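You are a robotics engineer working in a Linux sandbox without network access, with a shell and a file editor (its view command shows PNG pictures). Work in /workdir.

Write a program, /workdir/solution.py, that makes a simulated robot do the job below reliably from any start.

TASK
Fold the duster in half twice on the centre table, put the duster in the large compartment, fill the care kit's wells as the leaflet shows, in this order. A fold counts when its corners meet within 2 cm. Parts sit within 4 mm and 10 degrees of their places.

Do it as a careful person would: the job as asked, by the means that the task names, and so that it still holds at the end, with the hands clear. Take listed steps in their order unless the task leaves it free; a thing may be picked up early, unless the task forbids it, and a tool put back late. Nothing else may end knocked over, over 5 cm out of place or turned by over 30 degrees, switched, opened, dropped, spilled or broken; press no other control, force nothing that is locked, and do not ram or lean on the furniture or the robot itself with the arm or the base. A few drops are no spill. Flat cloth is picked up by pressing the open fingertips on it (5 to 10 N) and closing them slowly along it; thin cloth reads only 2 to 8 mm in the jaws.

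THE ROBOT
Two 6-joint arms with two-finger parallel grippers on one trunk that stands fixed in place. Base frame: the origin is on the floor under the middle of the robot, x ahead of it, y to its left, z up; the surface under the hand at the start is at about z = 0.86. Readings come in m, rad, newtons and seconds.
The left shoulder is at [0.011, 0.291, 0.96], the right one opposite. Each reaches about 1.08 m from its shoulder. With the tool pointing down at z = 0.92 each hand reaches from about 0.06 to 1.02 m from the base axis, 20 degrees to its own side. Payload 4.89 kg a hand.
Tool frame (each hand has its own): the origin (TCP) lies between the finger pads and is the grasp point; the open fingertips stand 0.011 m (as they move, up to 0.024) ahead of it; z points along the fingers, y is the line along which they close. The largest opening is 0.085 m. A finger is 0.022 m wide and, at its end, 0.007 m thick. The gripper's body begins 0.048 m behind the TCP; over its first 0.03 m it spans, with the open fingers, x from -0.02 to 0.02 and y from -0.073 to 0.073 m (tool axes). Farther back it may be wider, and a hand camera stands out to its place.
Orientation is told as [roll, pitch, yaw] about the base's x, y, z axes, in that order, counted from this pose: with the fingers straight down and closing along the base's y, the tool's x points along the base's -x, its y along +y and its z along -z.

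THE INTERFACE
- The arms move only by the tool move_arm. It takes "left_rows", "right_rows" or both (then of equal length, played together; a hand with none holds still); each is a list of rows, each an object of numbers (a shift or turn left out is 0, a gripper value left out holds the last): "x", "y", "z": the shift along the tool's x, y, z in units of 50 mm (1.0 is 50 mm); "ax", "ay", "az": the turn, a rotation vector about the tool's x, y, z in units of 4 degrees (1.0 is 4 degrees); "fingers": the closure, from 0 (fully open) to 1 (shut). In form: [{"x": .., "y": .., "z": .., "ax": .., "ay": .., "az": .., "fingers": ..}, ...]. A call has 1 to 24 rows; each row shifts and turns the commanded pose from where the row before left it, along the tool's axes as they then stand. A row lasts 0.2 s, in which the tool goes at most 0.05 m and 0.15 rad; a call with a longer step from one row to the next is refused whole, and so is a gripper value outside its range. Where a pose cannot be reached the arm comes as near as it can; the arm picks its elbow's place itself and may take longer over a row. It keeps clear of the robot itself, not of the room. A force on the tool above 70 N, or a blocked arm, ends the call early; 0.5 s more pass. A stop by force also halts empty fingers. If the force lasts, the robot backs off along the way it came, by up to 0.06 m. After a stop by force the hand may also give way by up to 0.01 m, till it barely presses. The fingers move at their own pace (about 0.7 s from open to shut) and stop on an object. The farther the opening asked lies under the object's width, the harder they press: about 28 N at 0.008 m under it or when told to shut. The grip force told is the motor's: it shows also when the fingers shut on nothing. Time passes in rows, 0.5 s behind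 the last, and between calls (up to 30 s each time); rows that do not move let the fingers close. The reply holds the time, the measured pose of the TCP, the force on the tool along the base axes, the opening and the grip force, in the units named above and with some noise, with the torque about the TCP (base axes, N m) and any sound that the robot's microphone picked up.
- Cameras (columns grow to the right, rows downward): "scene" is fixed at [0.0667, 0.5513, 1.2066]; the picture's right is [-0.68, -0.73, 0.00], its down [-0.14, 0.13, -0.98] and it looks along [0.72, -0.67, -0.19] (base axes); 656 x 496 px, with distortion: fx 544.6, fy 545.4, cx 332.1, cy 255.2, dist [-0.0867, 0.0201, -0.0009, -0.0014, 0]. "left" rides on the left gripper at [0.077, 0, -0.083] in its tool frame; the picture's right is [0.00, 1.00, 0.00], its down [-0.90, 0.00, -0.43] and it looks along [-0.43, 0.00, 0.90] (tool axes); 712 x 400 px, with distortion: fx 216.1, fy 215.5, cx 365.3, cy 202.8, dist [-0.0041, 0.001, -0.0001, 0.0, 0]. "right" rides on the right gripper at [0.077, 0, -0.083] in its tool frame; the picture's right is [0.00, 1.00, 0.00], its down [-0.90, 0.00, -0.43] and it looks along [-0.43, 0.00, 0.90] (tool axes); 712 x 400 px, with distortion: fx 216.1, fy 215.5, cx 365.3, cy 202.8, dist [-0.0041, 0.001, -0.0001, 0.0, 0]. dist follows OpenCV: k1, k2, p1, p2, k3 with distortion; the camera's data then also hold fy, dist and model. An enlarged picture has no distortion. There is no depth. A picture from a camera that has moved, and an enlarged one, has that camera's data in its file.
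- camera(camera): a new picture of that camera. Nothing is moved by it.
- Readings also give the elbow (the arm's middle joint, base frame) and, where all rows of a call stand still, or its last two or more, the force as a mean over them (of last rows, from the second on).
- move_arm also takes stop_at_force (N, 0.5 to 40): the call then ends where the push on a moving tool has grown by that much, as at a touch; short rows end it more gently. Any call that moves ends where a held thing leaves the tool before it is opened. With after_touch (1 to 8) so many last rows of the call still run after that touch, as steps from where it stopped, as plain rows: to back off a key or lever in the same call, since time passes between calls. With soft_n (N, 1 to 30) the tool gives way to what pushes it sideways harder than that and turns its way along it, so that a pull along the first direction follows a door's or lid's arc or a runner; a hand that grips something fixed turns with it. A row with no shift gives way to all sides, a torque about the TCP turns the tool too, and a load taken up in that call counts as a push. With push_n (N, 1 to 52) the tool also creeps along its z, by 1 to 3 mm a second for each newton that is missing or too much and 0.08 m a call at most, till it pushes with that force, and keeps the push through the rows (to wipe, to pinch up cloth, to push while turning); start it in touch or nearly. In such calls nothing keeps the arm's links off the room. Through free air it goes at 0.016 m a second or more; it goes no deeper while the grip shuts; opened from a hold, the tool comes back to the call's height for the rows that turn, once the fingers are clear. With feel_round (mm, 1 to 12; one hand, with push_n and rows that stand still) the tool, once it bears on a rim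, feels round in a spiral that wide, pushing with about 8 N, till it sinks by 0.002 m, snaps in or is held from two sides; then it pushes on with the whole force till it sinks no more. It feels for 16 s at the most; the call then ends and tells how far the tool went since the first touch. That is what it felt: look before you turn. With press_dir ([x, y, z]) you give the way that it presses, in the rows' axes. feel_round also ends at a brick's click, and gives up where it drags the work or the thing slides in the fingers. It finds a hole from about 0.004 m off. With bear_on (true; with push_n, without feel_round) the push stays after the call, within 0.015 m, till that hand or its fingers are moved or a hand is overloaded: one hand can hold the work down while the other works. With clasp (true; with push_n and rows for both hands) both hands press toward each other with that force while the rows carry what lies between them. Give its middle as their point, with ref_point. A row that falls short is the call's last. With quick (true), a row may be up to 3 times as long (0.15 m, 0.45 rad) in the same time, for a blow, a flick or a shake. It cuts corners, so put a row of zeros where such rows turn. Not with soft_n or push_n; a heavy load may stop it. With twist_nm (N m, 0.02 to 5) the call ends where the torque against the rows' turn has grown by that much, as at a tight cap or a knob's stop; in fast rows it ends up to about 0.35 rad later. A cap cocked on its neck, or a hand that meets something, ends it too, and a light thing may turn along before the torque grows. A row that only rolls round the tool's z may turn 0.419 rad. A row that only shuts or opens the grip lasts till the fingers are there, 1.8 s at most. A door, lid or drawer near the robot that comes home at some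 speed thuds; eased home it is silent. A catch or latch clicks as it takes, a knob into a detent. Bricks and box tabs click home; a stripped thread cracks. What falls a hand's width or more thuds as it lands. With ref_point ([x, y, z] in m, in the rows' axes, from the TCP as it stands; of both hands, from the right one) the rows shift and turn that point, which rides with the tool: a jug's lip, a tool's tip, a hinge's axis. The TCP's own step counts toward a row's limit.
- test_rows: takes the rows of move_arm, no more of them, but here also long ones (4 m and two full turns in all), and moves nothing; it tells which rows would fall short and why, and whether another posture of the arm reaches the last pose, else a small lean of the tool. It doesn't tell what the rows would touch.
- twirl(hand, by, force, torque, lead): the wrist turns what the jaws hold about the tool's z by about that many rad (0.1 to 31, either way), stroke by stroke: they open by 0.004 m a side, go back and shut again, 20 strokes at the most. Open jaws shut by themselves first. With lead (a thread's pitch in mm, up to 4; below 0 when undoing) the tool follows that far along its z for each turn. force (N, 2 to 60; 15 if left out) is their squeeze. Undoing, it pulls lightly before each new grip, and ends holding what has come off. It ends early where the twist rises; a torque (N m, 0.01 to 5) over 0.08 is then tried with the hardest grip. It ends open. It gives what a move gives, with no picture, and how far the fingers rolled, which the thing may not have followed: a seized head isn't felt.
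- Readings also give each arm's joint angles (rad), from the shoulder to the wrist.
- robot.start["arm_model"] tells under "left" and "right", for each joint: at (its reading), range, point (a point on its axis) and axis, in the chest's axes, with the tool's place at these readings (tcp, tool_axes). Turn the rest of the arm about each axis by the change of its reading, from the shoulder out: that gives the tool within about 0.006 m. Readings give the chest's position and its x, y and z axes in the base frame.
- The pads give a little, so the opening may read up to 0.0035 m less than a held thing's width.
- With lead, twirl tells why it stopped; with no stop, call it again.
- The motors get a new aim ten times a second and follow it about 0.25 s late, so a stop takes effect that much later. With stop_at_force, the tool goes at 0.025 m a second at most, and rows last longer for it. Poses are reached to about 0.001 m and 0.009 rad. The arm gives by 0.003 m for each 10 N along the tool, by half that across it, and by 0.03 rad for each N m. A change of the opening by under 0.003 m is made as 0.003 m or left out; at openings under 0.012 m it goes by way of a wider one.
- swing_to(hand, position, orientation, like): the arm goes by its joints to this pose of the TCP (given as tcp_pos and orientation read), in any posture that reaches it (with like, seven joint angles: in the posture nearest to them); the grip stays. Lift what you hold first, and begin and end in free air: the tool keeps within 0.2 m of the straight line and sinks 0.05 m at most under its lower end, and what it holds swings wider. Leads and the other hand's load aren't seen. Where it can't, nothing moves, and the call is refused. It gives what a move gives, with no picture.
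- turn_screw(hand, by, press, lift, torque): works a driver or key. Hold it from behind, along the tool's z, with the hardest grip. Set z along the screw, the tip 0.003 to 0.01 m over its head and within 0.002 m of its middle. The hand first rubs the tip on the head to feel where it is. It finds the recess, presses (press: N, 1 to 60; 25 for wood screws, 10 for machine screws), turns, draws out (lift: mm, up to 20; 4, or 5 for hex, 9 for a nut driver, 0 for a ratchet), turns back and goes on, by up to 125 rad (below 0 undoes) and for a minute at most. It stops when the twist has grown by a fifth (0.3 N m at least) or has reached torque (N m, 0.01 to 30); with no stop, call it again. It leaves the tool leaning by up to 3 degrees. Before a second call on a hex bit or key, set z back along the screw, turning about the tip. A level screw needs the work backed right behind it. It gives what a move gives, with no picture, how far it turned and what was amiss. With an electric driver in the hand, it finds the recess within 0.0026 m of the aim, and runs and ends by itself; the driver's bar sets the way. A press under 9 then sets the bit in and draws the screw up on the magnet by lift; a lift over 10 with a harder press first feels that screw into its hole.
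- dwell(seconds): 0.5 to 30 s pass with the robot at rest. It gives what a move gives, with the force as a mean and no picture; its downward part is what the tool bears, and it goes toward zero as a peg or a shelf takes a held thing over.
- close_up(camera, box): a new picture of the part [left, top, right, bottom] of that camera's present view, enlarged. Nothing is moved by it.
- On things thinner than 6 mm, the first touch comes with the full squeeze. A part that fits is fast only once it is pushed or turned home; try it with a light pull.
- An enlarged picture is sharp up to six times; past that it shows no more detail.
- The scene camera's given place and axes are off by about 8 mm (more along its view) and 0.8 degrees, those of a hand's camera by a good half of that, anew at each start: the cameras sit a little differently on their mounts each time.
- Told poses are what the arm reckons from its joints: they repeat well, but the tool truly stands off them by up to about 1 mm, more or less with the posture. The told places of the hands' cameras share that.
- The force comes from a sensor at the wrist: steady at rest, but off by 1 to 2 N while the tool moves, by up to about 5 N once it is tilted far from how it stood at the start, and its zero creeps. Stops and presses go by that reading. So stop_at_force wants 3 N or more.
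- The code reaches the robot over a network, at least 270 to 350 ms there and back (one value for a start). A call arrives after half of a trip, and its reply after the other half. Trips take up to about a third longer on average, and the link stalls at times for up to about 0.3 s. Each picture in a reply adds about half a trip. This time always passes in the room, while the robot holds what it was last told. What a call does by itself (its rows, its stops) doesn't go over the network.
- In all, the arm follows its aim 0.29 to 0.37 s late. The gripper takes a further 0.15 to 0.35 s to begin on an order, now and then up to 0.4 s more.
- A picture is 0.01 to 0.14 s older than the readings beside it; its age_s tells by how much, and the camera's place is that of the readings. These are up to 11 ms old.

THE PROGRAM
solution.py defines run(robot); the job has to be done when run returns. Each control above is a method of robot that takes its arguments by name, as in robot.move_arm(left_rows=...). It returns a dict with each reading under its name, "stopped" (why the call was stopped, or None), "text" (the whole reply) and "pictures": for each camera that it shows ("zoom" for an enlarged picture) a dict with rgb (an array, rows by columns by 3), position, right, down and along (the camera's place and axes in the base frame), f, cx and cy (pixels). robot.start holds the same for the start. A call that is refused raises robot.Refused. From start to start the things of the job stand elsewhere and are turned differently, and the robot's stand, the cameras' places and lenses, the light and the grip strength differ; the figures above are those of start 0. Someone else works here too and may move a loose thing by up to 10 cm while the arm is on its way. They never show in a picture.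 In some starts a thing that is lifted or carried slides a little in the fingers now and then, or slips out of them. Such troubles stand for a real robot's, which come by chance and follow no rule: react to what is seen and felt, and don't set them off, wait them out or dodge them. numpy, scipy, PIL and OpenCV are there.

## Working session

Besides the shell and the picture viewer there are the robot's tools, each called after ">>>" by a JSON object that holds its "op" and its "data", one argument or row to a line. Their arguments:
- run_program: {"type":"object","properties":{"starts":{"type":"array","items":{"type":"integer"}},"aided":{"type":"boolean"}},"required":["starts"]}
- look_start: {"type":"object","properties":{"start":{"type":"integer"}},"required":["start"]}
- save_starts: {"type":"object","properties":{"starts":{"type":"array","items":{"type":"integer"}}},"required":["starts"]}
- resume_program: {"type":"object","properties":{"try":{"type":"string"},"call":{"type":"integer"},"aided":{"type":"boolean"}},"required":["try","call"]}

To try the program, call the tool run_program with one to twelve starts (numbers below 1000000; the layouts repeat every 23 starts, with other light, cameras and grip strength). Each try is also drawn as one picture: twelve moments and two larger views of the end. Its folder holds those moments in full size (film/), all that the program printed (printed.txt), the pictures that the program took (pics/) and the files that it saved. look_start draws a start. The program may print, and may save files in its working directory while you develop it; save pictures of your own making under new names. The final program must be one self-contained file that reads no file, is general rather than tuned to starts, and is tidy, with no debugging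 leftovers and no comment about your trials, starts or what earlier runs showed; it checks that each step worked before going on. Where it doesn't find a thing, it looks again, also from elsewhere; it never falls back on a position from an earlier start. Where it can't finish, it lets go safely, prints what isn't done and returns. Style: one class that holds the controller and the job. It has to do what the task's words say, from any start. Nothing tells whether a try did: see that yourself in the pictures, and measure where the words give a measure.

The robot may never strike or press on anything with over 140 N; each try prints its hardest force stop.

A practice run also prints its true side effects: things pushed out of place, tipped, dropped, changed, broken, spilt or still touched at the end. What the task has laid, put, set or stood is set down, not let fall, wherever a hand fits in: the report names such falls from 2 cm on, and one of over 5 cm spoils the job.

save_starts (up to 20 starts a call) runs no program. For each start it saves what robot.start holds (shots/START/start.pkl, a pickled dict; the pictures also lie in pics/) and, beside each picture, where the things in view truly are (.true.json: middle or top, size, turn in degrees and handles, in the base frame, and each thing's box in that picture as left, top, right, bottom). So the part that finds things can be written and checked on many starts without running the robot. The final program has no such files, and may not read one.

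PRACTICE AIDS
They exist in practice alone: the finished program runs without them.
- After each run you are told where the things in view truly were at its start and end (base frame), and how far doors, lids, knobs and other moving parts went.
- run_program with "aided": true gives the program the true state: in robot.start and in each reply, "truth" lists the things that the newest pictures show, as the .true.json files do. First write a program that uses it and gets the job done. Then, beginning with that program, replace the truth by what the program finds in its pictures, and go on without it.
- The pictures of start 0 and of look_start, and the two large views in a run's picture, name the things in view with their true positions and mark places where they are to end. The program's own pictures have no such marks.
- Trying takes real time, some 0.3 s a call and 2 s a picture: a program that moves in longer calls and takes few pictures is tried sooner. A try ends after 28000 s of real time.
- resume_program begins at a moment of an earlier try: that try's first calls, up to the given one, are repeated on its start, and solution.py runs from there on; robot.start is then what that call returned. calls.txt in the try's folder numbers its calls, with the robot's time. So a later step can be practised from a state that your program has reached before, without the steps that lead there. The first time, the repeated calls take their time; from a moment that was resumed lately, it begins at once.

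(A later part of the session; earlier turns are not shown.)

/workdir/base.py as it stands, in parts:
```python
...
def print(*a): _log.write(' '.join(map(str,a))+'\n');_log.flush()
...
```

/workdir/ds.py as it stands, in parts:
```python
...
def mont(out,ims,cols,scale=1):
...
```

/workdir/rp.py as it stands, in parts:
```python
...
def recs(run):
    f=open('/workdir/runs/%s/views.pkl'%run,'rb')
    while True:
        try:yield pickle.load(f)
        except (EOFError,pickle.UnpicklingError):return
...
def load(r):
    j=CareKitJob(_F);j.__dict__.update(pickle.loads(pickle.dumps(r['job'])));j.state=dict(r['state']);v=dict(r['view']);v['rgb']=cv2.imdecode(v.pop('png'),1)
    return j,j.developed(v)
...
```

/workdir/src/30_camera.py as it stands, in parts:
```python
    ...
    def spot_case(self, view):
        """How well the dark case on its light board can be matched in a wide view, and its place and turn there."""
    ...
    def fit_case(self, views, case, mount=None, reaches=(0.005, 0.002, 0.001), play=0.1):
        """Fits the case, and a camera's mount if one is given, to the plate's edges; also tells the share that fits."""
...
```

```bash
cd /workdir && cat src/30_camera.py
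```

```text
    # ---- cameras ----

    def view_of(self, hand, picture):
        told = np.column_stack([picture["right"], picture["down"], picture["along"]])
        view = {"hand": hand, "rgb": picture["rgb"], "told": (vec(*picture["position"]), told),
                "focal": vec(picture["f"], picture.get("fy", picture["f"])), "centre": vec(picture["cx"], picture["cy"]),
                "dist": picture.get("dist", np.zeros(5)), "tool": self.pose(hand), "opening": self.width(hand)}
        return self.developed(view)

    @staticmethod
    def mounted(view, mount):
        """A view whose told camera pose is corrected by a shift and a turn in the camera's own axes."""
        position, axes = view["told"]
        return {**view, "position": position + axes @ mount[:3], "axes": axes @ turn(mount[3:])}

    def developed(self, view):
        """Adds the corrected pose, balanced colours and the mask of what the fingers leave free."""
        view = self.mounted(view, self.mount[view["hand"]])
        white = self.white[view["hand"]]
        colours = cv2.GaussianBlur((view["rgb"] / (170.0 if white is None else white)).astype(np.float32), (0, 0), 0.8)
        hsv = cv2.cvtColor(colours, cv2.COLOR_RGB2HSV)
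        hsv[..., 0] = (hsv[..., 0] + 30) % 360 - 30
        free = np.ones(colours.shape[:2], np.float32)
        point, axes = view["tool"]
        tips, links = self.finger_balls(view["opening"]), self.hand_balls(view["opening"])[:16]
        for balls, side in itertools.product((tips, links), (-1, 1)):
            cloud = (balls[:, None, :3] + (balls[:, None, 3:] + 0.0015) * CORNERS)[side * balls[:, 1] > 0].reshape(-1, 3)
            self.blank(free, view, point + cloud @ axes.T)
        return {**view, "colours": colours, "tones": np.log(colours + 0.25), "hsv": hsv, "free": free, "likeness": {}}

    @staticmethod
    def blank(mask, view, cloud):
        cv2.fillConvexPoly(mask, cv2.convexHull(np.clip(project(view, cloud), -5000, 5000).astype(np.int32)), 0)

    def picture(self, hand):
        return self.view_of(hand, self.call("camera", camera=hand)["pictures"][hand])

    def close_up(self, hand, points):
        """An enlarged view of the space that the given points span."""
        lens = self.robot.start["pictures"][hand]
        point, axes = self.pose(hand)
        now = self.mounted({"told": (point + axes @ CAMERA_MOUNT, axes @ CAMERA_AXES), "focal": lens["f"],
                            "centre": vec(lens["cx"], lens["cy"]), "dist": np.zeros(5)}, self.mount[hand])
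        pixels = project(now, np.reshape(points, (-1, 3)))
        size = vec(*lens["rgb"].shape[1::-1])
        half = np.minimum(np.maximum(np.ptp(pixels, axis=0) / 2, size / 12), size / 2)
        middle = np.clip((pixels.min(0) + pixels.max(0)) / 2, half, size - half)
        box = [int(round(edge)) for edge in (*(middle - half), *(middle + half))]
        return self.view_of(hand, self.call("close_up", camera=hand, box=box)["pictures"]["zoom"])

    def viewpoint(self, hand, target, distance, axes=TOOL_DOWN, alone=False):
        """A free pose, leant as little as can be from the given axes, that has the target in clear sight."""
        leant, _ = self.leanings(axes)
        for further in (0.0, 0.04, 0.08, 0.14):
            points = target - leant @ ((distance + further) * CLEAR_SIGHT + CAMERA_MOUNT)
            good = self.reachable(hand, points, leant, STRETCH - 0.005)
            good &= self.clearance(hand, points, leant, FULL_OPENING) > 0.02
            good &= alone | (self.apart_from_other(hand, points, leant) > 0.02)
            if good.any():
                return points[np.argmax(good)], leant[np.argmax(good)]
        raise Trouble("no place to look from")

    def look(self, hand, target, distance, extent, axes=TOOL_DOWN):
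        """Brings a camera to bear on a box (half sizes: extent) around the target and returns the view."""
        self.travel({hand: self.viewpoint(hand, target, distance, axes)}, FULL_OPENING if self.load[hand] is None else None)
        self.call("dwell", seconds=0.5)
        return self.close_up(hand, target + extent * CORNERS)

    # ---- finding the case ----

    def well(self, name):
        return placed(self.case, vec(*PARTS[name]["well"], CASE_FLOOR))

    def plate_middle(self):
        return placed(self.case, vec(0, (PLATE_AREA[2] + PLATE_AREA[3]) / 2, PLATE))

    def spot_case(self, view):
        """How well the dark case on its light board can be matched in a wide view, and its place and turn there."""
        step, area, half = 0.002, (0.35, 1.3, -0.9, 0.5), 0.23
        pixels = project(view, grid(area, step, RIM - 0.003))
        plan, shown = sample(view["tones"][..., 2], pixels), sample(view["free"], pixels) > 0.99
        plan[~shown] = plan[shown].mean()
        cells = grid((-half, half + step / 2, -half, half + step / 2), step, 0)
        best = -1.0, None
        for angle in np.radians(np.arange(-42, 43, 3)):
            local = cells @ turn(angle * UP)
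            dark = inside(local, CASE_AREA) - 0.5 * inside(local, PLATE_AREA)
            used = inside(local, CASE_AREA, 0.025) & ~inside(local, COMPARTMENT_AREA, -0.018)
            for name, part in PARTS.items():
                beside = np.linalg.norm(local[..., :2] - part["well"], axis=-1) - part["shape"][0][0]
                dark[beside < WELL_PLAY] = 1.0
                used &= (beside > 0.015) | (name not in self.seated)
            pattern = ((dark[used].mean() - dark) * used).astype(np.float32)
            weight = (used / used.sum()).astype(np.float32)
            spread = cv2.matchTemplate(plan ** 2, weight, cv2.TM_CCORR) - cv2.matchTemplate(plan, weight, cv2.TM_CCORR) ** 2
            fit = cv2.matchTemplate(plan, pattern, cv2.TM_CCORR) / (used.sum() * pattern[used].std() * np.sqrt(spread + 0.003))
            row, column = np.unravel_index(np.argmax(fit), fit.shape)
            if fit[row, column] > best[0]:
                best = fit[row, column], vec(area[0] + half + row * step, area[2] + half + column * step, angle)
        return best

    def plate_edges(self, eye):
        """Points on the free wells' rims and the plate's border as seen from an eye, the ways onto the plate, and weights."""
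        ring = np.array([heading(angle) for angle in np.arange(32) * np.pi / 16])
        pieces = [(vec(*part["well"], PLATE) + (part["shape"][0][0] + WELL_PLAY) * ring, ring, np.ones(len(ring)))
                  for name, part in PARTS.items() if name not in self.seated]
        near, far, right, left = PLATE_AREA
        corners = np.array([(near, right, PLATE), (far, right, PLATE), (far, left, PLATE), (near, left, PLATE)])
        for start, end in zip(corners, np.roll(corners, -1, 0)):
            inward = np.cross(UP, unit(end - start))
            line = np.linspace(start, end, 22)[1:-1] + (RIM - PLATE) * UP * ((eye - start) @ inward < 0)
            pieces.append((line, np.tile(inward, (len(line), 1)), np.full(len(line), 0.25)))
        return [np.concatenate(column) for column in zip(*pieces)]

    def fit_case(self, views, case, mount=None, reaches=(0.005, 0.002, 0.001), play=0.1):
        """Fits the case, and a camera's mount if one is given, to the plate's edges; also tells the share that fits."""
        guess = np.concatenate([case, [] if mount is None else mount])
        doubt = vec(play, play, 6 * play, *[0.015] * 3, *[0.025] * 3)[:len(guess)]

        def shown(view, values, points):
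            return project(view if mount is None else self.mounted(view, values[3:]), placed(values, points))

        def misses(values):
            return np.concatenate([weights * np.sum((shown(view, values, points) - edges) * normals, -1)
                                   for view, points, edges, normals, weights in seen] + [(values - guess) / doubt])

        values, masks = guess, [self.unhidden(view) for view in views]
        for reach in reaches:
            seen, count = [], 0
            for view, mask in zip(views, masks):
                points, inward, weights = self.plate_edges(in_frame(values, view["position"]))
                pixels = shown(view, values, points)
                normals = unit(shown(view, values, points + 1e-4 * np.cross(inward, UP)) - pixels)[:, ::-1] * vec(-1, 1)
                normals *= np.sign(np.sum(normals * (shown(view, values, points + 1e-4 * inward) - pixels), -1))[:, None]
                span = max(2.0, reach * pixels_per_metre(view, placed(values, points.mean(0))))
                edges, steepness = nearest_edges(view["tones"][..., 1], pixels, normals, span)
                visible = sample(mask, pixels[None])[0] > 0.99
                good = visible & (steepness > 0.015)
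                seen.append((view, points[good], edges[good], normals[good], weights[good]))
                count += visible.sum()
            values = least_squares(misses, values, loss="cauchy", f_scale=0.7, x_scale=0.001).x
        gaps = misses(values)[:-len(guess)] / np.concatenate([weights for *_, weights in seen])
        return values, np.sum(np.abs(gaps) < 2.0) / max(count, 16)

    def set_case(self, case):
        """Takes a new pose of the case, and of the parts that sit in it."""
        self.case = case
        self.fixtures["case"] = [box_on(case, CASE_AREA, TABLE, RIM), box_on(case, PLATE_AREA, PLATE, 2.0),
                                 box_on(case, COMPARTMENT_AREA, CASE_FLOOR + self.lining, 2.0)]
        for name in self.seated:
            self.parts[name] = {"foot": self.well(name), "axis": UP, "mark": 1.0}

    def balance(self, view):
        """Takes the grey board's colour beside the case as that camera's white."""
        local = grid(widened(CASE_AREA, 0.045), 0.004, BOARD)
        pixels = project(view, placed(self.case, local[~inside(local, CASE_AREA, 0.015) & (local[..., 0] < 0)]))[None]
        self.white[view["hand"]] = np.median(sample(view["rgb"], pixels)[sample(view["free"], pixels) > 0.99], 0)

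    def find_board(self, view):
        step = 0.002
        self.bench = self.case
        cells = grid(widened(CASE_AREA, 0.2), step, BOARD)
        grey = np.clip(2 - sample(view["hsv"][..., 1], project(view, placed(self.bench, cells))) / 0.07, -1, 1)
        grey[inside(cells, CASE_AREA, 0.02)] = 0
        cover = ndimage.uniform_filter(grey, np.round(BOARD_SIZE / step).astype(int), mode="constant", cval=-1)
        x, y, _ = cells.reshape(-1, 3)[np.argmax(cover + 2 * inside(cells, (0, 0, 0, 0), 0.06))] - step / 2
        self.board = widened((x, x, y, y), *BOARD_SIZE / 2)
        self.fixtures["board"] = [box_on(self.bench, self.board, TABLE, BOARD)]

    def look_for_case(self):
        """Finds the case from high above and returns the view that shows it."""
        last = [] if self.case is None else [self.case + vec(-0.03, 0, 0)]
        for place in last + [(0.76, -0.2), (0.85, 0.0), (0.8, -0.45)]:
            wide = self.look("right", at_height(place, TABLE), 0.45, vec(0.25, 0.4 if last else 0.5, 0))
            fit, case = self.spot_case(wide)
            log("spot", fit, case)
            if fit > 0.51:
                self.set_case(self.fit_case([wide], case)[0])
                return wide
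        raise Trouble("the care kit was not found")

    def find_case(self):
        """Finds the case and its board, and with its wells finds how the right hand's camera is mounted."""
        self.fixtures["unseen"] = [UNSEEN]
        wide = self.look_for_case()
        views = [self.look("right", self.plate_middle(), distance, vec(0.11, 0.07, 0),
                           turn(vec(roll, pitch, 0)) @ turn(yaw * UP) @ TOOL_DOWN)
                 for yaw, pitch, roll, distance in ((1.4, 0, 0.3, 0.25), (0.6, 0.35, -0.25, 0.33), (0, -0.35, 0, 0.23),
                                                    (-1.4, 0, -0.3, 0.25), (0, 0.15, 0, 0.23))]
        values, fit = self.fit_case(views, self.case, np.zeros(6), (0.007, 0.003, 0.001, 0.001))
        if fit < 0.6:
            raise Trouble("the wells could not be measured")
        self.mount["right"] = values[3:]
        self.set_case(values[:3])
        self.balance(self.developed(wide))
        self.find_board(self.developed(wide))

    def support(self, points, margin=0.0):
        """The height of the surface under points."""
        local = in_frame(self.case, points)
        return np.select([inside(local, PLATE_AREA), inside(local, CASE_AREA),
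                          inside(in_frame(self.bench, points), self.board, margin)],
                         [PLATE, CASE_FLOOR + self.lining, BOARD], TABLE)

    # ---- finding the parts ----

    @staticmethod
    def length(name):
        return PARTS[name]["shape"][-1][2]

    def middle(self, name):
        return self.parts[name]["foot"] + self.parts[name]["axis"] * self.length(name) / 2

    def unhidden(self, view, name=None):
        """The mask of the pixels that neither the fingers nor the parts (but for the named one) cover."""
        mask = view["free"].copy()
        if self.grip:
            self.blank(mask, view, view["tool"][0] + self.load["right"][:-8, :3] @ view["tool"][1].T)
        distances = {other: np.linalg.norm(self.middle(other) - view["position"]) for other in self.parts}
        for other, part in self.parts.items():
            if other != name and part["mark"] > 0 and distances[other] < distances.get(name, 9) + 0.01:
                for radius, low, high, _ in PARTS[other]["shape"]:
                    low = PLATE - CASE_FLOOR if other in self.seated and low == 0 else low - 0.001
                    self.blank(mask, view, outline(view, part["foot"][None], part["axis"][None],
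                                                   (radius + 0.001, low, high + 0.001))[0][0])
        return mask

    def outlines(self, name, view, foot, axis, count=8):
        """The colour and the outline of each of a part's cylinders; what is sunk into the plate has no share."""
        shape = PARTS[name]["shape"]
        for index, cylinder in enumerate(shape):
            points, pixels, normals, share = outline(view, foot, axis, cylinder, count, *shape[index + 1:])
            sunk = (points[..., 2] < PLATE - 0.002) & inside(in_frame(self.case, foot), PLATE_AREA)[:, None]
            yield cylinder[3], points, pixels, normals, share * ~sunk

    def evidence(self, name, views, masks, foot, axis, gap):
        """For arrays of poses: how well the visible outline shows the part's colour against another, and how much is visible."""
        total = seen = 0.0
        for view, mask in zip(views, masks):
            span = (gap * pixels_per_metre(view, foot + axis * self.length(name) / 2))[:, None, None]
            for index, (colour, _, pixels, normals, share) in enumerate(self.outlines(name, view, foot, axis)):
                within, without = pixels - span * normals, pixels + span * normals
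                step = np.linalg.norm(sample(view["tones"], within) - sample(view["tones"], without), axis=-1)
                share = (0.4 if index and colour == "black" else 1.0) * share * sample(mask, within)
                tint = sample(likeness(view, colour), within)
                total += np.sum(share * tint * np.minimum(step / COLOURS[colour][3], 1), -1)
                seen += share.sum(-1)
        return total / np.maximum(seen, min(0.3 + 0.3 * len(views), 1.2)), seen

    def fit_part(self, name, views, foot, axis, play, masks=None):
        """Moves a part's rough pose within its play (shifts, turns) till its outline lies on edges; marks it from 0 to 1.

        Each picture may shift a little as well, as the arm's readings are not exact.
        """
        masks = masks or [self.unhidden(view, name) for view in views]
        half = self.length(name) / 2
        start = foot + half * axis
        scales = [pixels_per_metre(view, start) for view in views]
        values = np.zeros(5 + 2 * len(views))

        def posed(values):
            shifted = [{**view, "centre": view["centre"] + 0.0007 * scale * shift}
                       for view, scale, shift in zip(views, scales, values[5:].reshape(-1, 2))]
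            return start + values[:3] @ play[0], turn(values[3:5] @ play[1]), shifted

        def gaps(values):
            centre, turned, shifted = posed(values)
            return np.concatenate([np.sum((project(shifted[index], centre + local @ turned.T) - edges) * normals, -1) / scales[index]
                                   for index, local, edges, normals in seen])

        for reach in (0.005, 0.003, 0.002, 0.001):
            centre, turned, shifted = posed(values)
            seen, columns = [], []
            for index, (view, mask, scale) in enumerate(zip(shifted, masks, scales)):
                for colour, (points,), (pixels,), (normals,), (share,) in self.outlines(
                        name, view, (centre - half * turned @ axis)[None], (turned @ axis)[None], 16):
                    rough = 0.0007 * (colour == "bristle")
                    edges, steepness = nearest_edges(view["tones"], pixels, normals, max(1.5, (reach + rough) * scale),
                                                     likeness(view, colour), 0.0012 * scale)
                    tint = sample(likeness(view, colour), (edges - 0.0012 * scale * normals)[None])[0]
                    seen.append((index, (points - centre) @ turned, edges, normals))
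                    columns.append([share * (sample(mask, pixels[None])[0] > 0.99), 0 * share + rough,
                                    np.minimum(steepness / (0.2 * COLOURS[colour][3]), 1) * (0.5 + 0.5 * tint)])
            shares, roughness, trusts = np.hstack(columns)
            for _ in range(3):
                now = gaps(values)
                slopes = np.stack([gaps(values + 1e-3 * step) - now for step in np.eye(len(values))], 1) / 1e-3
                weights = shares * trusts / (1 + (now / (0.3 * reach + roughness)) ** 2) / 0.0001 ** 2
                values = values - np.linalg.solve(slopes.T * weights @ slopes + np.eye(len(values)),
                                                  slopes.T * weights @ now + values)
        centre, turned, shifted = posed(values)
        foot, axis = centre - half * turned @ axis, turned @ axis
        fitting = np.sum(shares * trusts * (np.abs(gaps(values)) < 0.0007 + roughness)) / max(shares.sum(), 0.6)
        shown, visible = self.evidence(name, shifted, masks, foot[None], axis[None], 0.0015)
        return {"foot": foot, "axis": axis, "mark": np.sqrt(shown[0] * fitting), "visible": visible[0]}

    def best_fits(self, name, views, masks, foot, axis, play, count):
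        """Fits the most promising few of many rough poses."""
        marks = self.evidence(name, views, masks, foot, axis, 0.0025)[0]
        radius, _, body, _ = PARTS[name]["shape"][0]
        others = [other for other, part in self.parts.items() if other == name or part["mark"] == 0]
        for height in (0.3 * body, 0.7 * body):
            marks[self.distance(foot + height * axis, [*others, *self.fixtures]) < radius - 0.004] = 0
        for _ in range(count):
            best = np.argmax(marks)
            if marks[best] > 0.15:
                yield self.fit_part(name, views, foot[best], axis[best], play(axis[best]), masks)
            marks[(np.linalg.norm(foot - foot[best], axis=1) < 0.012) & (axis @ axis[best] > 0.95)] = 0

    def search(self, name, views, places, askew):
        """The best pose of a part near any of the given places (standing, lying or, if asked, askew) and its close rivals."""
        radius, _, body, colour = PARTS[name]["shape"][0]
        half = self.length(name) / 2
        masks = [self.unhidden(view, name) for view in views]
        floor = places + (self.support(places) - places[:, 2])[:, None] * UP
        lures = []
        for view, mask in zip(views, masks):
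            busy = np.linalg.norm(cv2.morphologyEx(view["tones"], cv2.MORPH_GRADIENT, np.ones((3, 3))), axis=-1)
            lure = (likeness(view, colour) * mask * (0.1 + np.minimum(2 * busy / COLOURS[colour][3], 1) ** 2)).astype(np.float32)
            size = radius * view["focal"][0] / max(view["position"][2] - PLATE, 0.1)
            lures.append(cv2.GaussianBlur(lure, (0, 0), size) - 0.7 * cv2.GaussianBlur(lure, (0, 0), 2.5 * size))

        def tilted(tilt, count, around=2 * np.pi):
            return [np.cos(tilt) * UP + np.sin(tilt) * heading(angle) for angle in np.arange(count) * around / count]

        ends = len(PARTS[name]["shape"])
        postures = [([UP] + tilted(0.38, 4 if half < radius else 0), half, 700), (tilted(np.pi / 2, 10 * ends, np.pi * ends), radius, 700)]
        if askew:
            postures += [(tilted(tilt, 14), body / 2 * np.cos(tilt) + radius * np.sin(tilt) - 0.005, 300) for tilt in (0.4, 0.8, 1.2)]
        found = []
        for axes, rise, count in postures:
            middles = floor + rise * UP
            lure = np.max([sample(image, project(view, middles)[:, None])[:, 0] for view, image in zip(views, lures)], 0)
            middles = middles[np.argsort(-lure)[:count]]
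            axis = np.repeat(axes, len(middles), 0)
            foot = np.tile(middles, (len(axes), 1)) - axis * (half if rise == half else body / 2)
            found += self.best_fits(name, views, masks, foot, axis, lambda rough: freedom(rough, 0.01 if askew else 0.003, 0.15),
                                    4 if count > 300 else 2)
        rivals = []
        for part in sorted(found, key=lambda part: -part["mark"]):
            apart = all(np.linalg.norm(part["foot"] - other["foot"] + half * (part["axis"] - other["axis"])) > 0.02 for other in rivals)
            if apart and part["mark"] > max([0.7 * SURE] + [other["mark"] - 0.15 for other in rivals]):
                rivals.append(part)
        return rivals[:3]

    def top_first(self, name, views, part):
        """Turns a lying part's pose end for end if its seam, or else its place beside the board, says so."""
        foot, axis, length = part["foot"], part["axis"], self.length(name)
        if len(PARTS[name]["shape"]) > 1:
            return part
        vote = 10 * axis[2] if abs(axis[2]) > 0.5 else 0.02 * np.sign(axis @ (foot - at_height(self.bench, foot[2])))
        for view in views if PARTS[name]["seam"] and abs(axis[2]) <= 0.5 else ():
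            near = unit(np.cross(axis, np.cross(view["position"] - foot, axis)))
            band = PARTS[name]["shape"][0][0] * turn(np.linspace(-0.9, 0.9, 15)[:, None] * axis) @ near
            for sign, height in ((1, SEAM * length), (-1, (1 - SEAM) * length)):
                pixels = project(view, foot + (height + np.arange(-0.0035, 0.0036, 0.00025))[:, None, None] * axis + band)
                if sample(view["free"], pixels).min() > 0.99:
                    tones = sample(view["tones"], pixels)
                    line = np.median(np.linalg.norm(2 * tones[5:-5] - tones[:-10] - tones[10:], axis=-1), 1)
                    vote += sign * line.max()
        return part if vote > 0 else {**part, "foot": foot + length * axis, "axis": -axis}

    def levelled(self, name, views, part):
        """A fitted pose made exact if the part plainly stands or lies on a level surface, else None."""
        radius, _, body, _ = PARTS[name]["shape"][0]
        foot, axis = part["foot"], part["axis"]
        under = self.support(foot + np.outer([0.005, body - 0.005], axis))
        if axis[2] > np.cos(0.2):
            top = foot + axis * self.length(name)
            foot, axis = at_height(top, self.support(top, radius / 2)), UP
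        elif abs(axis[2]) < 0.3 and under[0] == under[1]:
            foot, axis = at_height(foot, under[0] + radius), unit(at_height(axis, 0))
        else:
            return None
        level = self.fit_part(name, views, foot, axis, freedom(axis))
        in_case = inside(in_frame(self.case, foot), CASE_AREA, 0.01)
        return level if level["mark"] > part["mark"] - 0.15 and not in_case else None

    def inspect(self, name, guess):
        """Measures a part's doubtful pose from close by and from three sides."""
        half = self.length(name) / 2
        middle = guess["foot"] + half * guess["axis"]
        views = [self.look("right", middle, 0.23, half + 0.025, turn(lean) @ turn(yaw * UP) @ TOOL_DOWN)
                 for yaw, lean in ((1.2, vec(0.3, 0, 0)), (0, vec(0, -0.3, 0)), (-1.2, vec(-0.3, 0, 0)))]
        places = at_height(middle, 0) + grid(widened((0, 0, 0, 0), 0.025), 0.002, 0).reshape(-1, 3)
        fits = [self.fit_part(name, views, guess["foot"], guess["axis"], freedom(guess["axis"], 0.02, 0.3)),
                *self.search(name, views, places, True)]
        part = self.top_first(name, views, max(fits, key=lambda part: part["mark"]))
        log("inspected", name, guess["mark"], part["mark"], self.err(name, part))
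        return self.levelled(name, views, part) or part

    def sits(self, name, views):
        """Whether views show a part standing in its well."""
        part = self.fit_part(name, views, self.well(name), UP, freedom(UP, lean=0.15 if len(views) > 1 else 1e-4))
        log("sits", name, len(views), part["mark"], part["visible"], (part["foot"] - self.well(name)) * 1000, part["axis"][2])
        top = part["foot"] + self.length(name) * (part["axis"] - UP)
        return part["mark"] > (LIKELY if name in self.seated else SURE) and np.linalg.norm(top - self.well(name)) < 0.0045

    def check_case(self):
        """Finds the case anew and sees which parts sit in their wells; returns the views of the plate."""
        self.look_for_case()
        views = [self.look("right", self.plate_middle() + 0.02 * UP, 0.28, vec(0.13, 0.1, 0.02), turn(vec(roll, 0.1, 0)) @ TOOL_DOWN)
                 for roll in (0.4, -0.4)]
        self.set_case(self.fit_case(views, self.case)[0])
        if len(self.seated) > 3:
            shifts = [self.fit_part(name, views, self.well(name), UP, freedom(UP))["foot"] - self.well(name) for name in self.seated]
            self.set_case(self.case + at_height(np.median(shifts, 0), 0))
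        self.seated = {name for name in PARTS if self.sits(name, views)}
        self.set_case(self.case)
        return views

    def survey(self):
        """Looks for all parts: in front of the case first, then farther round for those that are missing."""
        self.fixtures["unseen"] = [UNSEEN]
        views, doubts = self.check_case() if self.parts else [], {}
        wanted = sorted(set(PARTS) - self.seated, key=lambda name: list(COLOURS).index(PARTS[name]["shape"][0][3]))
        for name in set(wanted) & set(self.parts):
            self.parts[name]["mark"] = 0.0
        near, _, right, left = self.board
        for x, ys in ((near + 0.05, (right + 0.03, (right + left) / 2, left)), (near + 0.2, (left, 0, right - 0.05)),
                      (near + 0.12, (right - 0.12, -0.1, 0.1, left + 0.15))):
            if not wanted:
                break
            views += [self.look("right", placed(self.bench, vec(x, y, PLATE)), 0.31, vec(0.12, 0.19, 0)) for y in ys]
            places = placed(self.bench, grid((near - 0.06, x + 0.13, min(ys) - 0.18, max(ys) + 0.16), 0.004, 0).reshape(-1, 3))
            for name in list(wanted):
                rivals = self.search(name, views, places, len(views) > 5)
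                log("search", name, len(views), vec(0, *[r["mark"] for r in rivals]), self.err(name, rivals[0]) if rivals else "")
                if rivals:
                    level = self.levelled(name, views, self.top_first(name, views, rivals[0]))
                    self.parts[name] = level or rivals[0]
                    doubts[name] = [] if level and len(rivals) == 1 else rivals
                    if rivals[0]["mark"] > (SURE if PARTS[name]["shape"][0][3] not in ("black", "white") else 0.55):
                        wanted.remove(name)
        for name, rivals in doubts.items():
            if rivals:
                self.parts[name] = max((self.inspect(name, rival) for rival in rivals), key=lambda part: part["mark"])
        del self.fixtures["unseen"]
```

```bash
cd /workdir && cat src/40_parts.py; cat rp.py sq.py lg.py
```

```text
    # ---- handling the parts ----

    def grips(self, name):
        """Ways to hold a part, cheapest first: (cost, lean from its axis, its foot and its axis in the tool frame)."""
        radius, _, body, _ = PARTS[name]["shape"][0]
        tip, length = tip_ahead(2 * radius), self.length(name)
        heights = np.arange(0.0005, length, 0.001)
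        options = []
        for lean, height, beyond in itertools.product(np.radians([0, 10, 20, 30, 38, 45, 52, 64, 75, 90, 105]),
                                                      np.arange(0.01, body - 0.005, 0.004), (0.0, 0.005, 0.01)):
            for side in (1, -1) if lean else (1,):
                axis = vec(side * np.sin(lean), 0, -np.cos(lean))
                foot = vec(0, 0, tip - beyond) - height * axis
                x, _, z = (foot + heights[:, None] * axis).T
                held = heights[(np.abs(x) < 0.0105) & (z < tip) & (z > tip - 0.037) & (heights < body)]
                fouls = (np.abs(x) < 0.02 + radius) & (z - radius * np.sin(lean) < tip - np.where(heights < body, 0.04, 0.056))
                if len(held) >= 10 and not fouls.any() and (beyond == 0 or lean > 0.6):
                    cost = 0.06 * max(22 - len(held), 0) + 15 * abs(held.mean() - 0.45 * length)
                    options.append((cost + (2 * lean if lean < 0.6 else abs(lean - (0.8 if lean < 1 else 1.57))), lean, foot, axis))
        return sorted(options, key=lambda option: option[0])

    @staticmethod
    def holds(grip, foot, axis, spins):
        """Tool poses, one for each spin about its axis, that hold a part at the given pose in the given grip."""
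        first = unit(np.cross(UP if abs(axis[2]) < 0.95 else vec(1, 0, 0), axis))
        closing = turn(np.outer(spins, axis)) @ first
        world = tool_axes(np.broadcast_to(axis, closing.shape), closing)
        axes = world @ tool_axes(grip[3], vec(0, 1, 0)).T
        return foot - axes @ grip[2], axes

    def take_as_held(self, name, part):
        """Notes how a part at a pose lies in the right hand, and points round it, and under it, to keep clear of things."""
        point, axes = self.pose("right")
        foot, axis = (part["foot"] - point) @ axes * vec(1, 0, 1), unit(part["axis"] @ axes * vec(1, 0, 1))
        self.grip = 0.0, np.arccos(-axis[2]), foot, axis
        ring = turn(np.outer(np.arange(8) * np.pi / 4, axis)) @ vec(0, 1, 0)
        points = np.vstack([foot + height * axis + 1.08 * radius * ring for radius, low, high, _ in PARTS[name]["shape"]
                            for height in np.linspace(low, high, 3)])
        points = np.vstack([points, points[:8] - SAG * UP @ axes])
        self.load["right"] = np.column_stack([points, np.zeros(len(points))])

    def held_pose(self):
        point, axes = self.pose("right")
        return {"foot": point + axes @ self.grip[2], "axis": axes @ self.grip[3], "mark": 1.0}

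    def best_hold(self, name, grip, foot, axis, spare, at_well=False):
        """The cost and the spin of the best way to stand at a part's pose, with the fingers so much wider than it."""
        spins = np.arange(36) * np.pi / 18 if abs(axis[2]) > 0.2 else vec(0, np.pi)
        points, axes = self.holds(grip, foot, axis, spins)
        good = axes[:, 2, 2] < -0.57
        for rise in (0.0, 0.045):
            good &= self.reachable("right", points + rise * UP, axes, STRETCH + 0.004 * (rise > 0))
        if not good.any():
            return np.inf, 0.0
        spins, points, axes = spins[good], points[good], axes[good]
        opening = 2 * PARTS[name]["shape"][0][0] + spare
        floor = np.min([self.clearance("right", points, axes, size, list(self.parts), False) for size in (opening, opening - spare)], 0)
        around = np.min([self.clearance("right", points + rise * UP, axes, opening, [name, *self.fixtures], False)
                         for rise in (0.0, 0.02, 0.045)], 0)
        cost = (3 * np.clip(1 - around / 0.008, 0, 1) + 0.3 * np.clip(1 - floor / 0.003, 0, 1) + 2 * np.abs(axes[:, 2, 1])
                + (0.5 if at_well else 0.2) * (1 + axes[:, 0, 0]) + 0.1 * np.abs(self.skeleton("right", points, axes)["roll"]))
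        cost[(around < 0.001) | (floor < 0.0005)] = np.inf
        return cost.min(), spins[np.argmin(cost)]

    def free_spots(self, name, origin, lying):
        """Level places away from the duster's side where a part can be put down, the nearest and roomiest first."""
        near, far, right, left = self.board
        radius = self.length(name) / 2 if lying else PARTS[name]["shape"][0][0]
        local = grid((near + 0.012, far - 0.1, right - 0.14, left - 0.12), 0.012, 0).reshape(-1, 3)
        level = ~inside(local, self.board, radius + 0.02) | inside(local, self.board, -radius - 0.008) & (not lying)
        spots = placed(self.bench, local[level & (local[:, 0] > near + radius)])
        spots = spots[~inside(in_frame(self.case, spots), CASE_AREA, radius + 0.012)]
        spots[:, 2] = self.support(spots)
        room = np.minimum(self.distance(spots + 0.015 * UP, [name, *self.fixtures]) - radius, 0.05)
        cost = np.linalg.norm(spots - origin, axis=1) - 12 * room
        chosen = []
        for index in np.argsort(cost):
            if room[index] > 0.02 and all(np.linalg.norm(spots[index] - other) > 0.05 for other in chosen):
                chosen.append(spots[index])
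        return chosen[:5]

    def plan_move(self, name, to_well):
        """How to take a part nearer to its well: straight in, else stood up, else laid with its top toward the robot."""
        radius = PARTS[name]["shape"][0][0]
        part = self.held_pose() if self.grip else self.parts[name]
        toward = -heading(self.bench[2])
        beds = [spot + radius * UP - toward * self.length(name) / 2 for spot in self.free_spots(name, part["foot"], True)]
        for at_well, least, most, feet, axis in ((True, 0.0, 0.6, [self.well(name)] if to_well else [], UP),
                                                 (False, 0.0, 1.0, self.free_spots(name, part["foot"], False), UP),
                                                 (False, 0.6, 2.5, beds, toward)):
            best = {"cost": np.inf}
            for grip in [self.grip] if self.grip else self.grips(name):
                if feet and grip[0] < best["cost"] and least <= grip[1] < most:
                    taking, spin = (0.0, 0.0) if self.grip else self.best_hold(name, grip, part["foot"], part["axis"], TAKING_ROOM)
                    for rank, foot in enumerate(feet if grip[0] + taking < best["cost"] else ()):
                        putting, end_spin = self.best_hold(name, grip, foot, axis, LEAVING_ROOM, at_well)
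                        cost = grip[0] + taking + putting + 0.2 * rank
                        if cost < best["cost"]:
                            best = {"cost": cost, "grip": grip, "spin": spin, "at_well": at_well,
                                    "foot": foot, "axis": axis, "end_spin": end_spin}
            if best["cost"] < np.inf:
                return best
        raise Trouble("no way to move the " + name)

    def hold_pose(self, grip, part, spin):
        points, axes = self.holds(grip, part["foot"], part["axis"], [spin])
        return points[0], axes[0]

    def hover(self, pose, opening):
        """The lowest pose straight above the given one that is well clear of everything."""
        points = pose[0] + np.outer(np.arange(0.015, 0.16, 0.005), UP)
        axes = np.broadcast_to(pose[1], (len(points), 3, 3))
        free = self.clearance("right", points, axes, opening) > 0.013
        if self.load["right"] is None:
            free &= self.clearance("right", points, axes, 0.01) > 0.013
        return self.within_reach("right", points[min(len(free) - np.argmin(free[::-1]), len(free) - 1) if not free.all() else 0], pose[1])

    def seen_again(self, name, view):
        """A resting part's pose fitted anew in one view."""
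        return self.fit_part(name, [view], self.parts[name]["foot"], self.parts[name]["axis"], freedom(self.parts[name]["axis"]))

    def all_in_place(self, view, target):
        """Whether the loose parts round the target are still where they were last seen, as far as a view shows."""
        for name, known in self.parts.items():
            if name not in self.seated | {target} and known["mark"] > 0 and np.linalg.norm(self.middle(name) - self.middle(target)) < 0.16:
                part = self.seen_again(name, view)
                if part["visible"] > 0.7 and part["mark"] < 0.8 * LIKELY:
                    log("moved?", name, part["mark"], part["visible"], self.err(name, known))
                    return False
        return True

    def approach(self, name, to_well):
        """Brings the hand over a part, confirms by sight where it is, and returns the plan for moving it."""
        doubted = None
        for _ in range(4):
            if self.parts.get(name, {"mark": 0})["mark"] == 0:
                self.survey()
                if name in self.seated:
                    return None
                if self.parts.get(name, {"mark": 0})["mark"] == 0:
                    raise Trouble("the " + name + " was not found")
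            plan, before = self.plan_move(name, to_well), self.parts[name]
            self.travel({"right": self.hover(self.hold_pose(plan["grip"], before, plan["spin"]), FULL_OPENING)}, FULL_OPENING)
            undisturbed = doubted is not None or self.all_in_place(self.picture("right"), name)
            part = self.seen_again(name, self.close_up("right", self.middle(name) + (self.length(name) / 2 + 0.015) * CORNERS))
            moved = np.linalg.norm(part["foot"] - before["foot"])
            log("approach", name, plan["at_well"], plan["cost"], "lean", plan["grip"][1], undisturbed, part["mark"], moved, self.err(name, part))
            if undisturbed and part["mark"] > (LIKELY if moved < 0.004 else SURE):
                self.parts[name] = part
                if moved < 0.004:
                    return plan
            elif doubted is not None and np.linalg.norm(doubted - before["foot"]) < 0.005:
                return plan
            else:
                doubted, before["mark"] = before["foot"], 0.0
        raise Trouble("the " + name + " could not be seen clearly")

    def gripping(self, name):
        return abs(self.width("right") - 2 * PARTS[name]["shape"][0][0] + 0.001) < 0.0045

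    def steer(self, offset, goal):
        """Shifts the right hand sideways till the readings put a point of the tool frame over the goal."""
        for _ in range(3):
            point, axes = self.pose("right")
            miss = at_height(goal - point - axes @ offset, 0)
            if np.linalg.norm(miss) < 0.0003:
                break
            self.shift(["right"], miss)

    def take(self, name, plan):
        point, axes = self.hold_pose(plan["grip"], self.parts[name], plan["spin"])
        width = 2 * PARTS[name]["shape"][0][0]
        self.move([{"right": (self.hover((point, axes), width + TAKING_ROOM)[0], axes)}], opening=width + TAKING_ROOM)
        stop = self.move([{"right": (point, axes)}], 0.006, stop_at_force=6)
        if stop and np.linalg.norm(self.pose("right")[0] - point) > 0.004:
            raise Trouble("the fingers met something above the " + name)
        self.steer(plan["grip"][2], self.parts[name]["foot"])
        self.stay(["right"], 3, np.linspace(width + 0.006, width - 0.01, 3))
        self.call("dwell", seconds=0.5)
        if not self.gripping(name):
            raise Trouble("the " + name + " is not in the fingers: %.4f" % self.width("right"))
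        self.take_as_held(name, self.parts.pop(name))

    def skimming(self, ways):
        """Row poses through waypoints, each as low as is clear of things, and how far the held part is over the ground."""
        points, axes = self.trace([{"right": pose} for pose in ways], CARRY_STEP, 0.09)["right"]
        points, axes = np.vstack([self.aim["right"][0], points]), np.concatenate([[self.aim["right"][1]], axes])
        points[:, 2] = 0
        centres, radii = self.balls("right", points, axes, self.width("right"))
        rungs = np.arange(1.09, 0.875, -0.005)
        free = np.array([(self.distance(centres + rung * UP) - radii).min(-1) > 0.007 for rung in rungs])
        lowest = rungs[np.maximum(np.argmin(free, 0) - 1, 0)]
        rows = np.arange(len(points))
        points[:, 2] = np.max(lowest - 0.01 * np.maximum(np.abs(rows[:, None] - rows) - 1, 0), 1)
        bottom = points[:, 2] + (axes[:, 2] @ self.load["right"][:, :3].T).min(1)
        return points, axes, bottom - self.support(points)

    def carry(self, name, goal):
        """Takes the held part to a pose gently and low, and as far as can be over the case, whose walls would stop a roll."""
        middle = self.grip[2] + self.grip[3] * self.length(name) / 2
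        near, far, right, left = widened(CASE_AREA, -0.045)

        def over_case(pose, aside):
            local = np.clip(in_frame(self.case, pose[0] + pose[1] @ middle) + vec(0, aside, 0), (near, right, 0), (far, left, 2))
            return placed(self.case, local) - pose[1] @ middle, pose[1]

        best = np.inf, None
        for ways in [[over_case(self.aim["right"], aside), over_case(goal, 0), goal] for aside in (0, -0.07, 0.07)] + [[goal]]:
            points, axes, fall = self.skimming(ways)
            exposed = ~inside(in_frame(self.case, points + axes @ middle), CASE_AREA, -0.015)
            turning = np.linalg.norm(np.gradient(axes @ self.grip[3], axis=0), axis=1) > 0.02
            risk = np.sum((fall + 0.02) * (1 + exposed * (2 + 3 * turning)))
            if risk < best[0] and self.reachable("right", points, axes, STRETCH + 0.008).all():
                best = risk, (points, axes)
        if best[1] is None:
            return self.travel({"right": goal}, step=CARRY_STEP)
        stop = (self.move([{"right": (best[1][0][0], best[1][1][0])}], CARRY_STEP) or self.play({"right": best[1]})
                or self.move([{"right": goal}], CARRY_STEP))
        if stop:
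            raise Trouble("the arm was stopped: " + stop)

    def track_case(self, view):
        """Measures the case anew from close by, so that the arm's own small errors drop out; tells whether it could."""
        case, fit = self.fit_case([view], self.case, reaches=(0.004, 0.002, 0.001), play=0.004)
        log("sight", fit, (placed(case, vec(0, -0.1, 0)) - placed(self.case, vec(0, -0.1, 0)))[:2] * 1000)
        if fit > 0.45:
            self.set_case(case)
        return fit > 0.45

    def lower(self, goal):
        """Lowers the held part till it touches; returns how far above its goal its foot should then be."""
        down = self.held_pose()["foot"][2] - goal[2] + 0.008
        self.shift(["right"], -down * UP, step=0.004, stop_at_force=4)
        log("lower", (self.held_pose()["foot"] - goal) * 1000, vec(*self.state["right_contact_force"]))
        return self.held_pose()["foot"][2] - goal[2]

    def set_down(self, plan):
        """Brings the held part down on its goal, feeling for the well if it meets the rim; returns how far it stays short."""
        goal = plan["foot"]
        point, axes = self.hold_pose(self.grip, plan, plan["end_spin"])
        self.move([{"right": (at_height(point, self.aim["right"][0][2]), axes)}], CARRY_STEP)
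        over = goal[2] + (0.023 if plan["at_well"] else 0.01)
        if self.shift(["right"], min(over - self.held_pose()["foot"][2], 0) * UP, step=0.005, stop_at_force=4):
            return self.held_pose()["foot"][2] - goal[2]
        self.steer(self.grip[2], goal)
        short = self.lower(goal)
        if plan["at_well"] and 0.008 < short < PLATE - CASE_FLOOR + 0.006:
            self.stay(["right"], 3, push_n=5, feel_round=4, press_dir=(-UP @ self.aim["right"][1]).tolist())
            log("feel", (self.held_pose()["foot"] - goal) * 1000)
            if self.held_pose()["foot"][2] < goal[2] + short - 0.0015:
                short = self.lower(goal)
        return short

    def put(self, name, plan):
        """Carries the held part to its goal. One that has slid in the fingers is stood on a free spot, to be taken anew."""
        sighted = True
        for _ in range(3):
            self.carry(name, self.hover(self.hold_pose(self.grip, plan, plan["end_spin"]), self.width("right")))
            if self.gripping(name) and plan["at_well"]:
                sighted = self.track_case(self.close_up("right", plan["foot"] + vec(-0.01, 0, 0.015) + vec(0.06, 0.08, 0) * CORNERS))
                plan["foot"] = self.well(name)
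                log("inhand", name, self.err(name, self.held_pose()))
            short = self.set_down(plan) if self.gripping(name) and (sighted or not plan["at_well"]) else np.inf
            if not self.gripping(name):
                break
            if short < (0.008 if plan["at_well"] else 0.04):
                self.let_go(name, {"foot": plan["foot"], "axis": plan["axis"], "mark": float(sighted)})
                return plan["at_well"]
            if short < np.inf:
                held = self.held_pose()
                self.take_as_held(name, {**held, "foot": at_height(held["foot"], min(held["foot"][2], PLATE))})
                self.shift(["right"], 0.02 * UP, step=0.01)
            log("REGRIP", name, short)
            plan = self.plan_move(name, False)
        raise Trouble("the " + name + " could not be put down")

    def let_go(self, name, part):
        opening = 2 * PARTS[name]["shape"][0][0] + LEAVING_ROOM
        self.stay(["right"], 4, np.minimum(opening, np.linspace(opening - 0.006, opening + 0.003, 4)))
        self.grip = self.load["right"] = None
        self.parts[name] = part
        point, axes = self.aim["right"]
        self.move([{"right": (point + 0.015 * UP, axes)}, {"right": self.hover((point, axes), FULL_OPENING)}], 0.012)

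    def check_seat(self, name):
        """Looks whether the part just let go stands in its well."""
        self.stay(["right"], 3, FULL_OPENING)
        view = self.close_up("right", self.middle(name) + vec(0.06, 0.08, 0.04) * CORNERS)
        self.seated.add(name)
        self.track_case(view)
        if not self.sits(name, [view]):
            self.survey()

    def recover(self, name):
        """After a trouble: puts down what is still held, draws the hand back and looks at everything anew."""
        self.fixtures.pop("unseen", None)
        if self.grip and self.gripping(name):
            self.shift(["right"], (TABLE - 0.02 - self.held_pose()["foot"][2]) * UP, step=0.005, stop_at_force=4)
        self.grip = self.load["right"] = None
        self.stay(["right"], 3, min(max(self.width("right"), 2 * PARTS[name]["shape"][0][0] + LEAVING_ROOM), FULL_OPENING))
        point, axes = self.aim["right"]
        self.move([{"right": self.within_reach("right", at_height(point, max(point[2], 1.02)), axes)}], 0.02)
        self.survey()

    def move_part(self, name, to_well):
        """One move of a part toward its well; tells whether it went as planned."""
        try:
            plan = self.approach(name, to_well)
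            if plan:
                self.take(name, plan)
                if self.put(name, plan):
                    self.check_seat(name)
            return True
        except Trouble as trouble:
            log("TROUBLE", trouble)
            self.recover(name)
            return False

    def fill_wells(self):
        """Seats the parts in the leaflet's order, and goes over them again as long as a last look finds one amiss."""
        patience = dict.fromkeys(PARTS, 10)
        for _ in range(3):
            for name in PARTS:
                while name not in self.seated and patience[name] > 0:
                    patience[name] -= 1 if self.move_part(name, True) else 3
            self.survey()
            if all(name in self.seated or patience[name] <= 0 for name in PARTS):
                break
# replay of dumped views
import sys,time,pickle,glob
sys.path.insert(0,'/workdir')
def log(*a):pass
exec(''.join(open(f).read() for f in sorted(glob.glob('/workdir/src/[0-8]*.py'))))
from ds import mont
import fake
TN=dict(zip(PARTS,['fret oil bottle','polish bottle','guitar slide','dusting brush','lube stick','bridge pin tube','wax pot','pick tin']))
CareKitJob.err=CareKitJob.note=CareKitJob.cloth_err=lambda *a:''
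def recs(run):
    f=open('/workdir/runs/%s/views.pkl'%run,'rb')
    while True:
        try:yield pickle.load(f)
        except (EOFError,pickle.UnpicklingError):return
_F=fake.Fake(0)
def load(r):
    j=CareKitJob(_F);j.__dict__.update(pickle.loads(pickle.dumps(r['job'])));j.state=dict(r['state']);v=dict(r['view']);v['rgb']=cv2.imdecode(v.pop('png'),1)
    return j,j.developed(v)
def tr(r,name):
    return next((t for t in r['truth'] or [] if t['name']==TN.get(name,name)),None)
def draw(j,n,v,p,im,col=(255,0,255)):
    for c,pts,pix,nn,sh in j.outlines(n,v,p['foot'][None],p['axis'][None],16):
        for q,w in zip(pix[0],sh[0]):
            if w>0 and np.abs(q).max()<2000:cv2.circle(im,tuple(np.round(q).astype(int).tolist()),2,col,-1)
    return im
def text(im,s):cv2.putText(im,s,(4,20),0,0.7,(255,255,0),2);return im

def paint(j,d,truth=None,hold=None):
    c=d['cells'];im=np.clip(d['colours']*170,0,255).astype(np.uint8).copy();o=c[0,0];R=turn(j.bench[2]*UP)
    px=lambda p:tuple(np.round(((vec(*p)-o)@R)[1::-1]*1000).astype(int).tolist())
    for p in d['border'][::3]:cv2.circle(im,px(p),0,(0,0,255),-1)
    for k in d['corners']:
        cv2.circle(im,px(k['point']),4,(0,0,0),1);cv2.putText(im,'%d'%(k['mark']*100),np.add(px(k['point']),(5,-5)).tolist(),0,0.55,(0,0,0),2)
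    for i,p in enumerate(truth or []):cv2.drawMarker(im,px(p),(0,160,0),0,12,2)
    if hold is not None:cv2.line(im,px(hold['points'][0]),px(hold['points'][1]),(255,0,255) if hold['inward'] is None else (0,120,255),2)
    return im
# sq.py RUNPREFIX: compact sequence of cloth steps
import sys,glob,re
for d in sorted(glob.glob('runs/%s*'%sys.argv[1])):
    o=[]
    for l in open(d+'/log.txt'):
        w=l.split()
        if len(w)<2:continue
        if w[1]=='SEEN':o.append('%s:%s/%d'%(w[0],w[2],float(w[3])*100) if sys.argv[2:] else '%d'%(float(w[3])*100))
        elif w[1]=='SPREAD':o.append({'tips':'t','edge':'e'}[w[2]].upper() if w[3]=='True' else w[2][0])
        elif w[1] in('SLIDE',):o.append('s'+w[2])
        elif w[1] in('CLAMP','FETCH','FOLDED','STOWED','FINISHED'):o.append({'CLAMP':'c','FETCH':'FETCH','FOLDED':'F','STOWED':'STOWED@'+w[0],'FINISHED':'FIN@'+w[0]}[w[1]])
        elif w[1]=='TROUBLE':o.append('!'+'_'.join(w[3:6]))
        elif w[1]=='STOP':o.append('STOP')
        elif w[1]=='REGRIP':o.append('regrip')
    print(d[-2:],' '.join(o))
# lg.py RUN from to [skip-regex]: log excerpt
import sys,re
a,b=float(sys.argv[2]),float(sys.argv[3]);skip=sys.argv[4] if len(sys.argv)>4 else 'xxxx'
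for l in open('runs/%s/log.txt'%sys.argv[1]):
    w=l.split()
    if w and w[0].isdigit() and a<=int(w[0])<=b and not re.match(skip,w[1]):print(re.sub(r"\{'deep.*",'',l.strip().replace(', ',','))[:190])
```

```bash
cd /workdir && python3 lg.py 027_start66 0 130 | head -40; cat > t14.py <<'EOF'
from rp import *
import sys
run=sys.argv[1]
R=[]
for r in recs(run):
    R.append(r)
    if len(R)>=6:break
for r in R:print(r['t'],r['by'],r['job']['case'],r['job']['mount']['right'])
j,wide=load(R[0]);
fit,case=j.spot_case(wide);print('spot',fit,case)
c,f=j.fit_case([wide],case);print('fit wide',c,f)
views=[load(r)[1] for r in R[1:6]]
v,f=j.fit_case(views,c,np.zeros(6),(0.007,0.003,0.001,0.001));print(np.round(v,4),f)
print([ (t['name'],t.get('centre'),t.get('yaw',t.get('turn'))) for t in R[0]['truth']][:14])
mont([x['rgb'] for x in [wide]+views],3,0.7)
EOF
python3 t14.py 027_start66; cat ds.py | tail -15
```

```text
6 spot 0.647 [0.786,-0.21,0.0]
60 left mount 0.988 [2.5,-2.6,-1.1,-5.8,-10.9,8.2] [-9.6,-4.8,49.3]
81 search polish 3 [0.0,0.556] err [2.0,3.4,-0.9] tilt 0/2
81 search pin tube 3 [0.0,0.587] err [-4.1,2.6,-0.3] tilt 0/2
81 search pick tin 3 [0.0,0.506] err [9.6,3.0,0.9] tilt 0/3
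81 search brush 3 [0.0,0.363] err [-2.6,5.7,-2.4] tilt 0/4
81 search fret oil 3 [0.0,0.345] err [12.4,3.9,-1.7] tilt 0/2
81 search slide 3 [0.0,0.494,0.438,0.354] err [-5.8,-3.5,1.4] tilt 0/1
81 search lube stick 3 [0.0,0.396,0.336] err [-36.9,-178.8,9.4] tilt 90/91
81 search wax pot 3 [0.0,0.616] err [3.7,3.1,1.6] tilt 0/1
104 search brush 6 [0.0,0.45,0.392] err [4.5,19.2,-7.3] tilt 0/21
104 search fret oil 6 [0.0,0.321] err [-6.1,1.6,0.5] tilt 0/1
104 search lube stick 6 [0.0,0.545] err [-46.0,-158.0,12.7] tilt 90/22
5.8 ['look', 'look_for_case', 'find_case'] None [0. 0. 0. 0. 0. 0.]
12.3 ['look', 'find_case', 'look_round'] [ 0.78625846 -0.21161339  0.00572347] [0. 0. 0. 0. 0. 0.]
18.0 ['look', 'find_case', 'look_round'] [ 0.78625846 -0.21161339  0.00572347] [0. 0. 0. 0. 0. 0.]
23.2 ['look', 'find_case', 'look_round'] [ 0.78625846 -0.21161339  0.00572347] [0. 0. 0. 0. 0. 0.]
29.5 ['look', 'find_case', 'look_round'] [ 0.78625846 -0.21161339  0.00572347] [0. 0. 0. 0. 0. 0.]
35.0 ['look', 'find_case', 'look_round'] [ 0.78625846 -0.21161339  0.00572347] [0. 0. 0. 0. 0. 0.]
spot 0.6472037256298575 [ 0.786 -0.21   0.   ]
fit wide [ 0.78625846 -0.21161339  0.00572347] 0.9880952380952381
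[ 7.875e-01 -2.161e-01 -5.280e-02  5.000e-04 -4.800e-03  7.000e-04
 -3.100e-03 -3.820e-02  4.770e-02] 0.7130952380952381
[('duster', [0.768, 0.273, 0.88], None), ('centre table', None, 90.0), ('large compartment', None, -90.0), ('polish bottle', [0.633, -0.024, 0.92], -90.0), ('fret oil bottle', [0.642, -0.192, 0.911], -81.0), ('dusting brush', [0.583, -0.098, 0.896], -105.0), ('guitar slide', [0.728, -0.422, 0.899], 102.0), ('bridge pin tube', [0.641, -0.136, 0.895], -94.0), ('lube stick', [0.697, 0.032, 0.869], -6.0), ('pick tin', [0.599, -0.291, 0.887], -70.0), ('wax pot', [0.614, -0.412, 0.888], -23.0), ('care kit case', [0.779, -0.22, 0.883], -90.0), ('packing work board', [0.745, -0.22, 0.865], -90.0)]
import pickle,numpy as np,cv2
S=[0,1,2,5,6,8,9,13,14,15,20,22]
def D(s):return pickle.load(open(f'/workdir/runs/010_start{s}/out.pkl','rb'))
def mont(out,ims,cols,scale=1):
    h=max(i.shape[0] for i in ims);w=max(i.shape[1] for i in ims);rows=-(-len(ims)//cols)
    M=np.zeros((rows*h,cols*w,3),np.uint8)
    for k,i in enumerate(ims):
        if i.ndim==2:i=np.dstack([i]*3)
        M[k//cols*h:k//cols*h+i.shape[0],k%cols*w:k%cols*w+i.shape[1]]=np.clip(i,0,255)
    if scale!=1:M=cv2.resize(M,None,fx=scale,fy=scale,interpolation=cv2.INTER_AREA)
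    cv2.imwrite('/workdir/v/'+out+'.png',M[...,::-1])Traceback (most recent call last):
  File "/workdir/t14.py", line 15, in <module>
    mont([x['rgb'] for x in [wide]+views],3,0.7)
    ~~~~^^^^^^^^^^^^^^^^^^^^^^^^^^^^^^^^^^^^^^^^
  File "/workdir/ds.py", line 5, in mont
    h=max(i.shape[0] for i in ims);w=max(i.shape[1] for i in ims);rows=-(-len(ims)//cols)
                              ^^^
TypeError: 'int' object is not iterable
```

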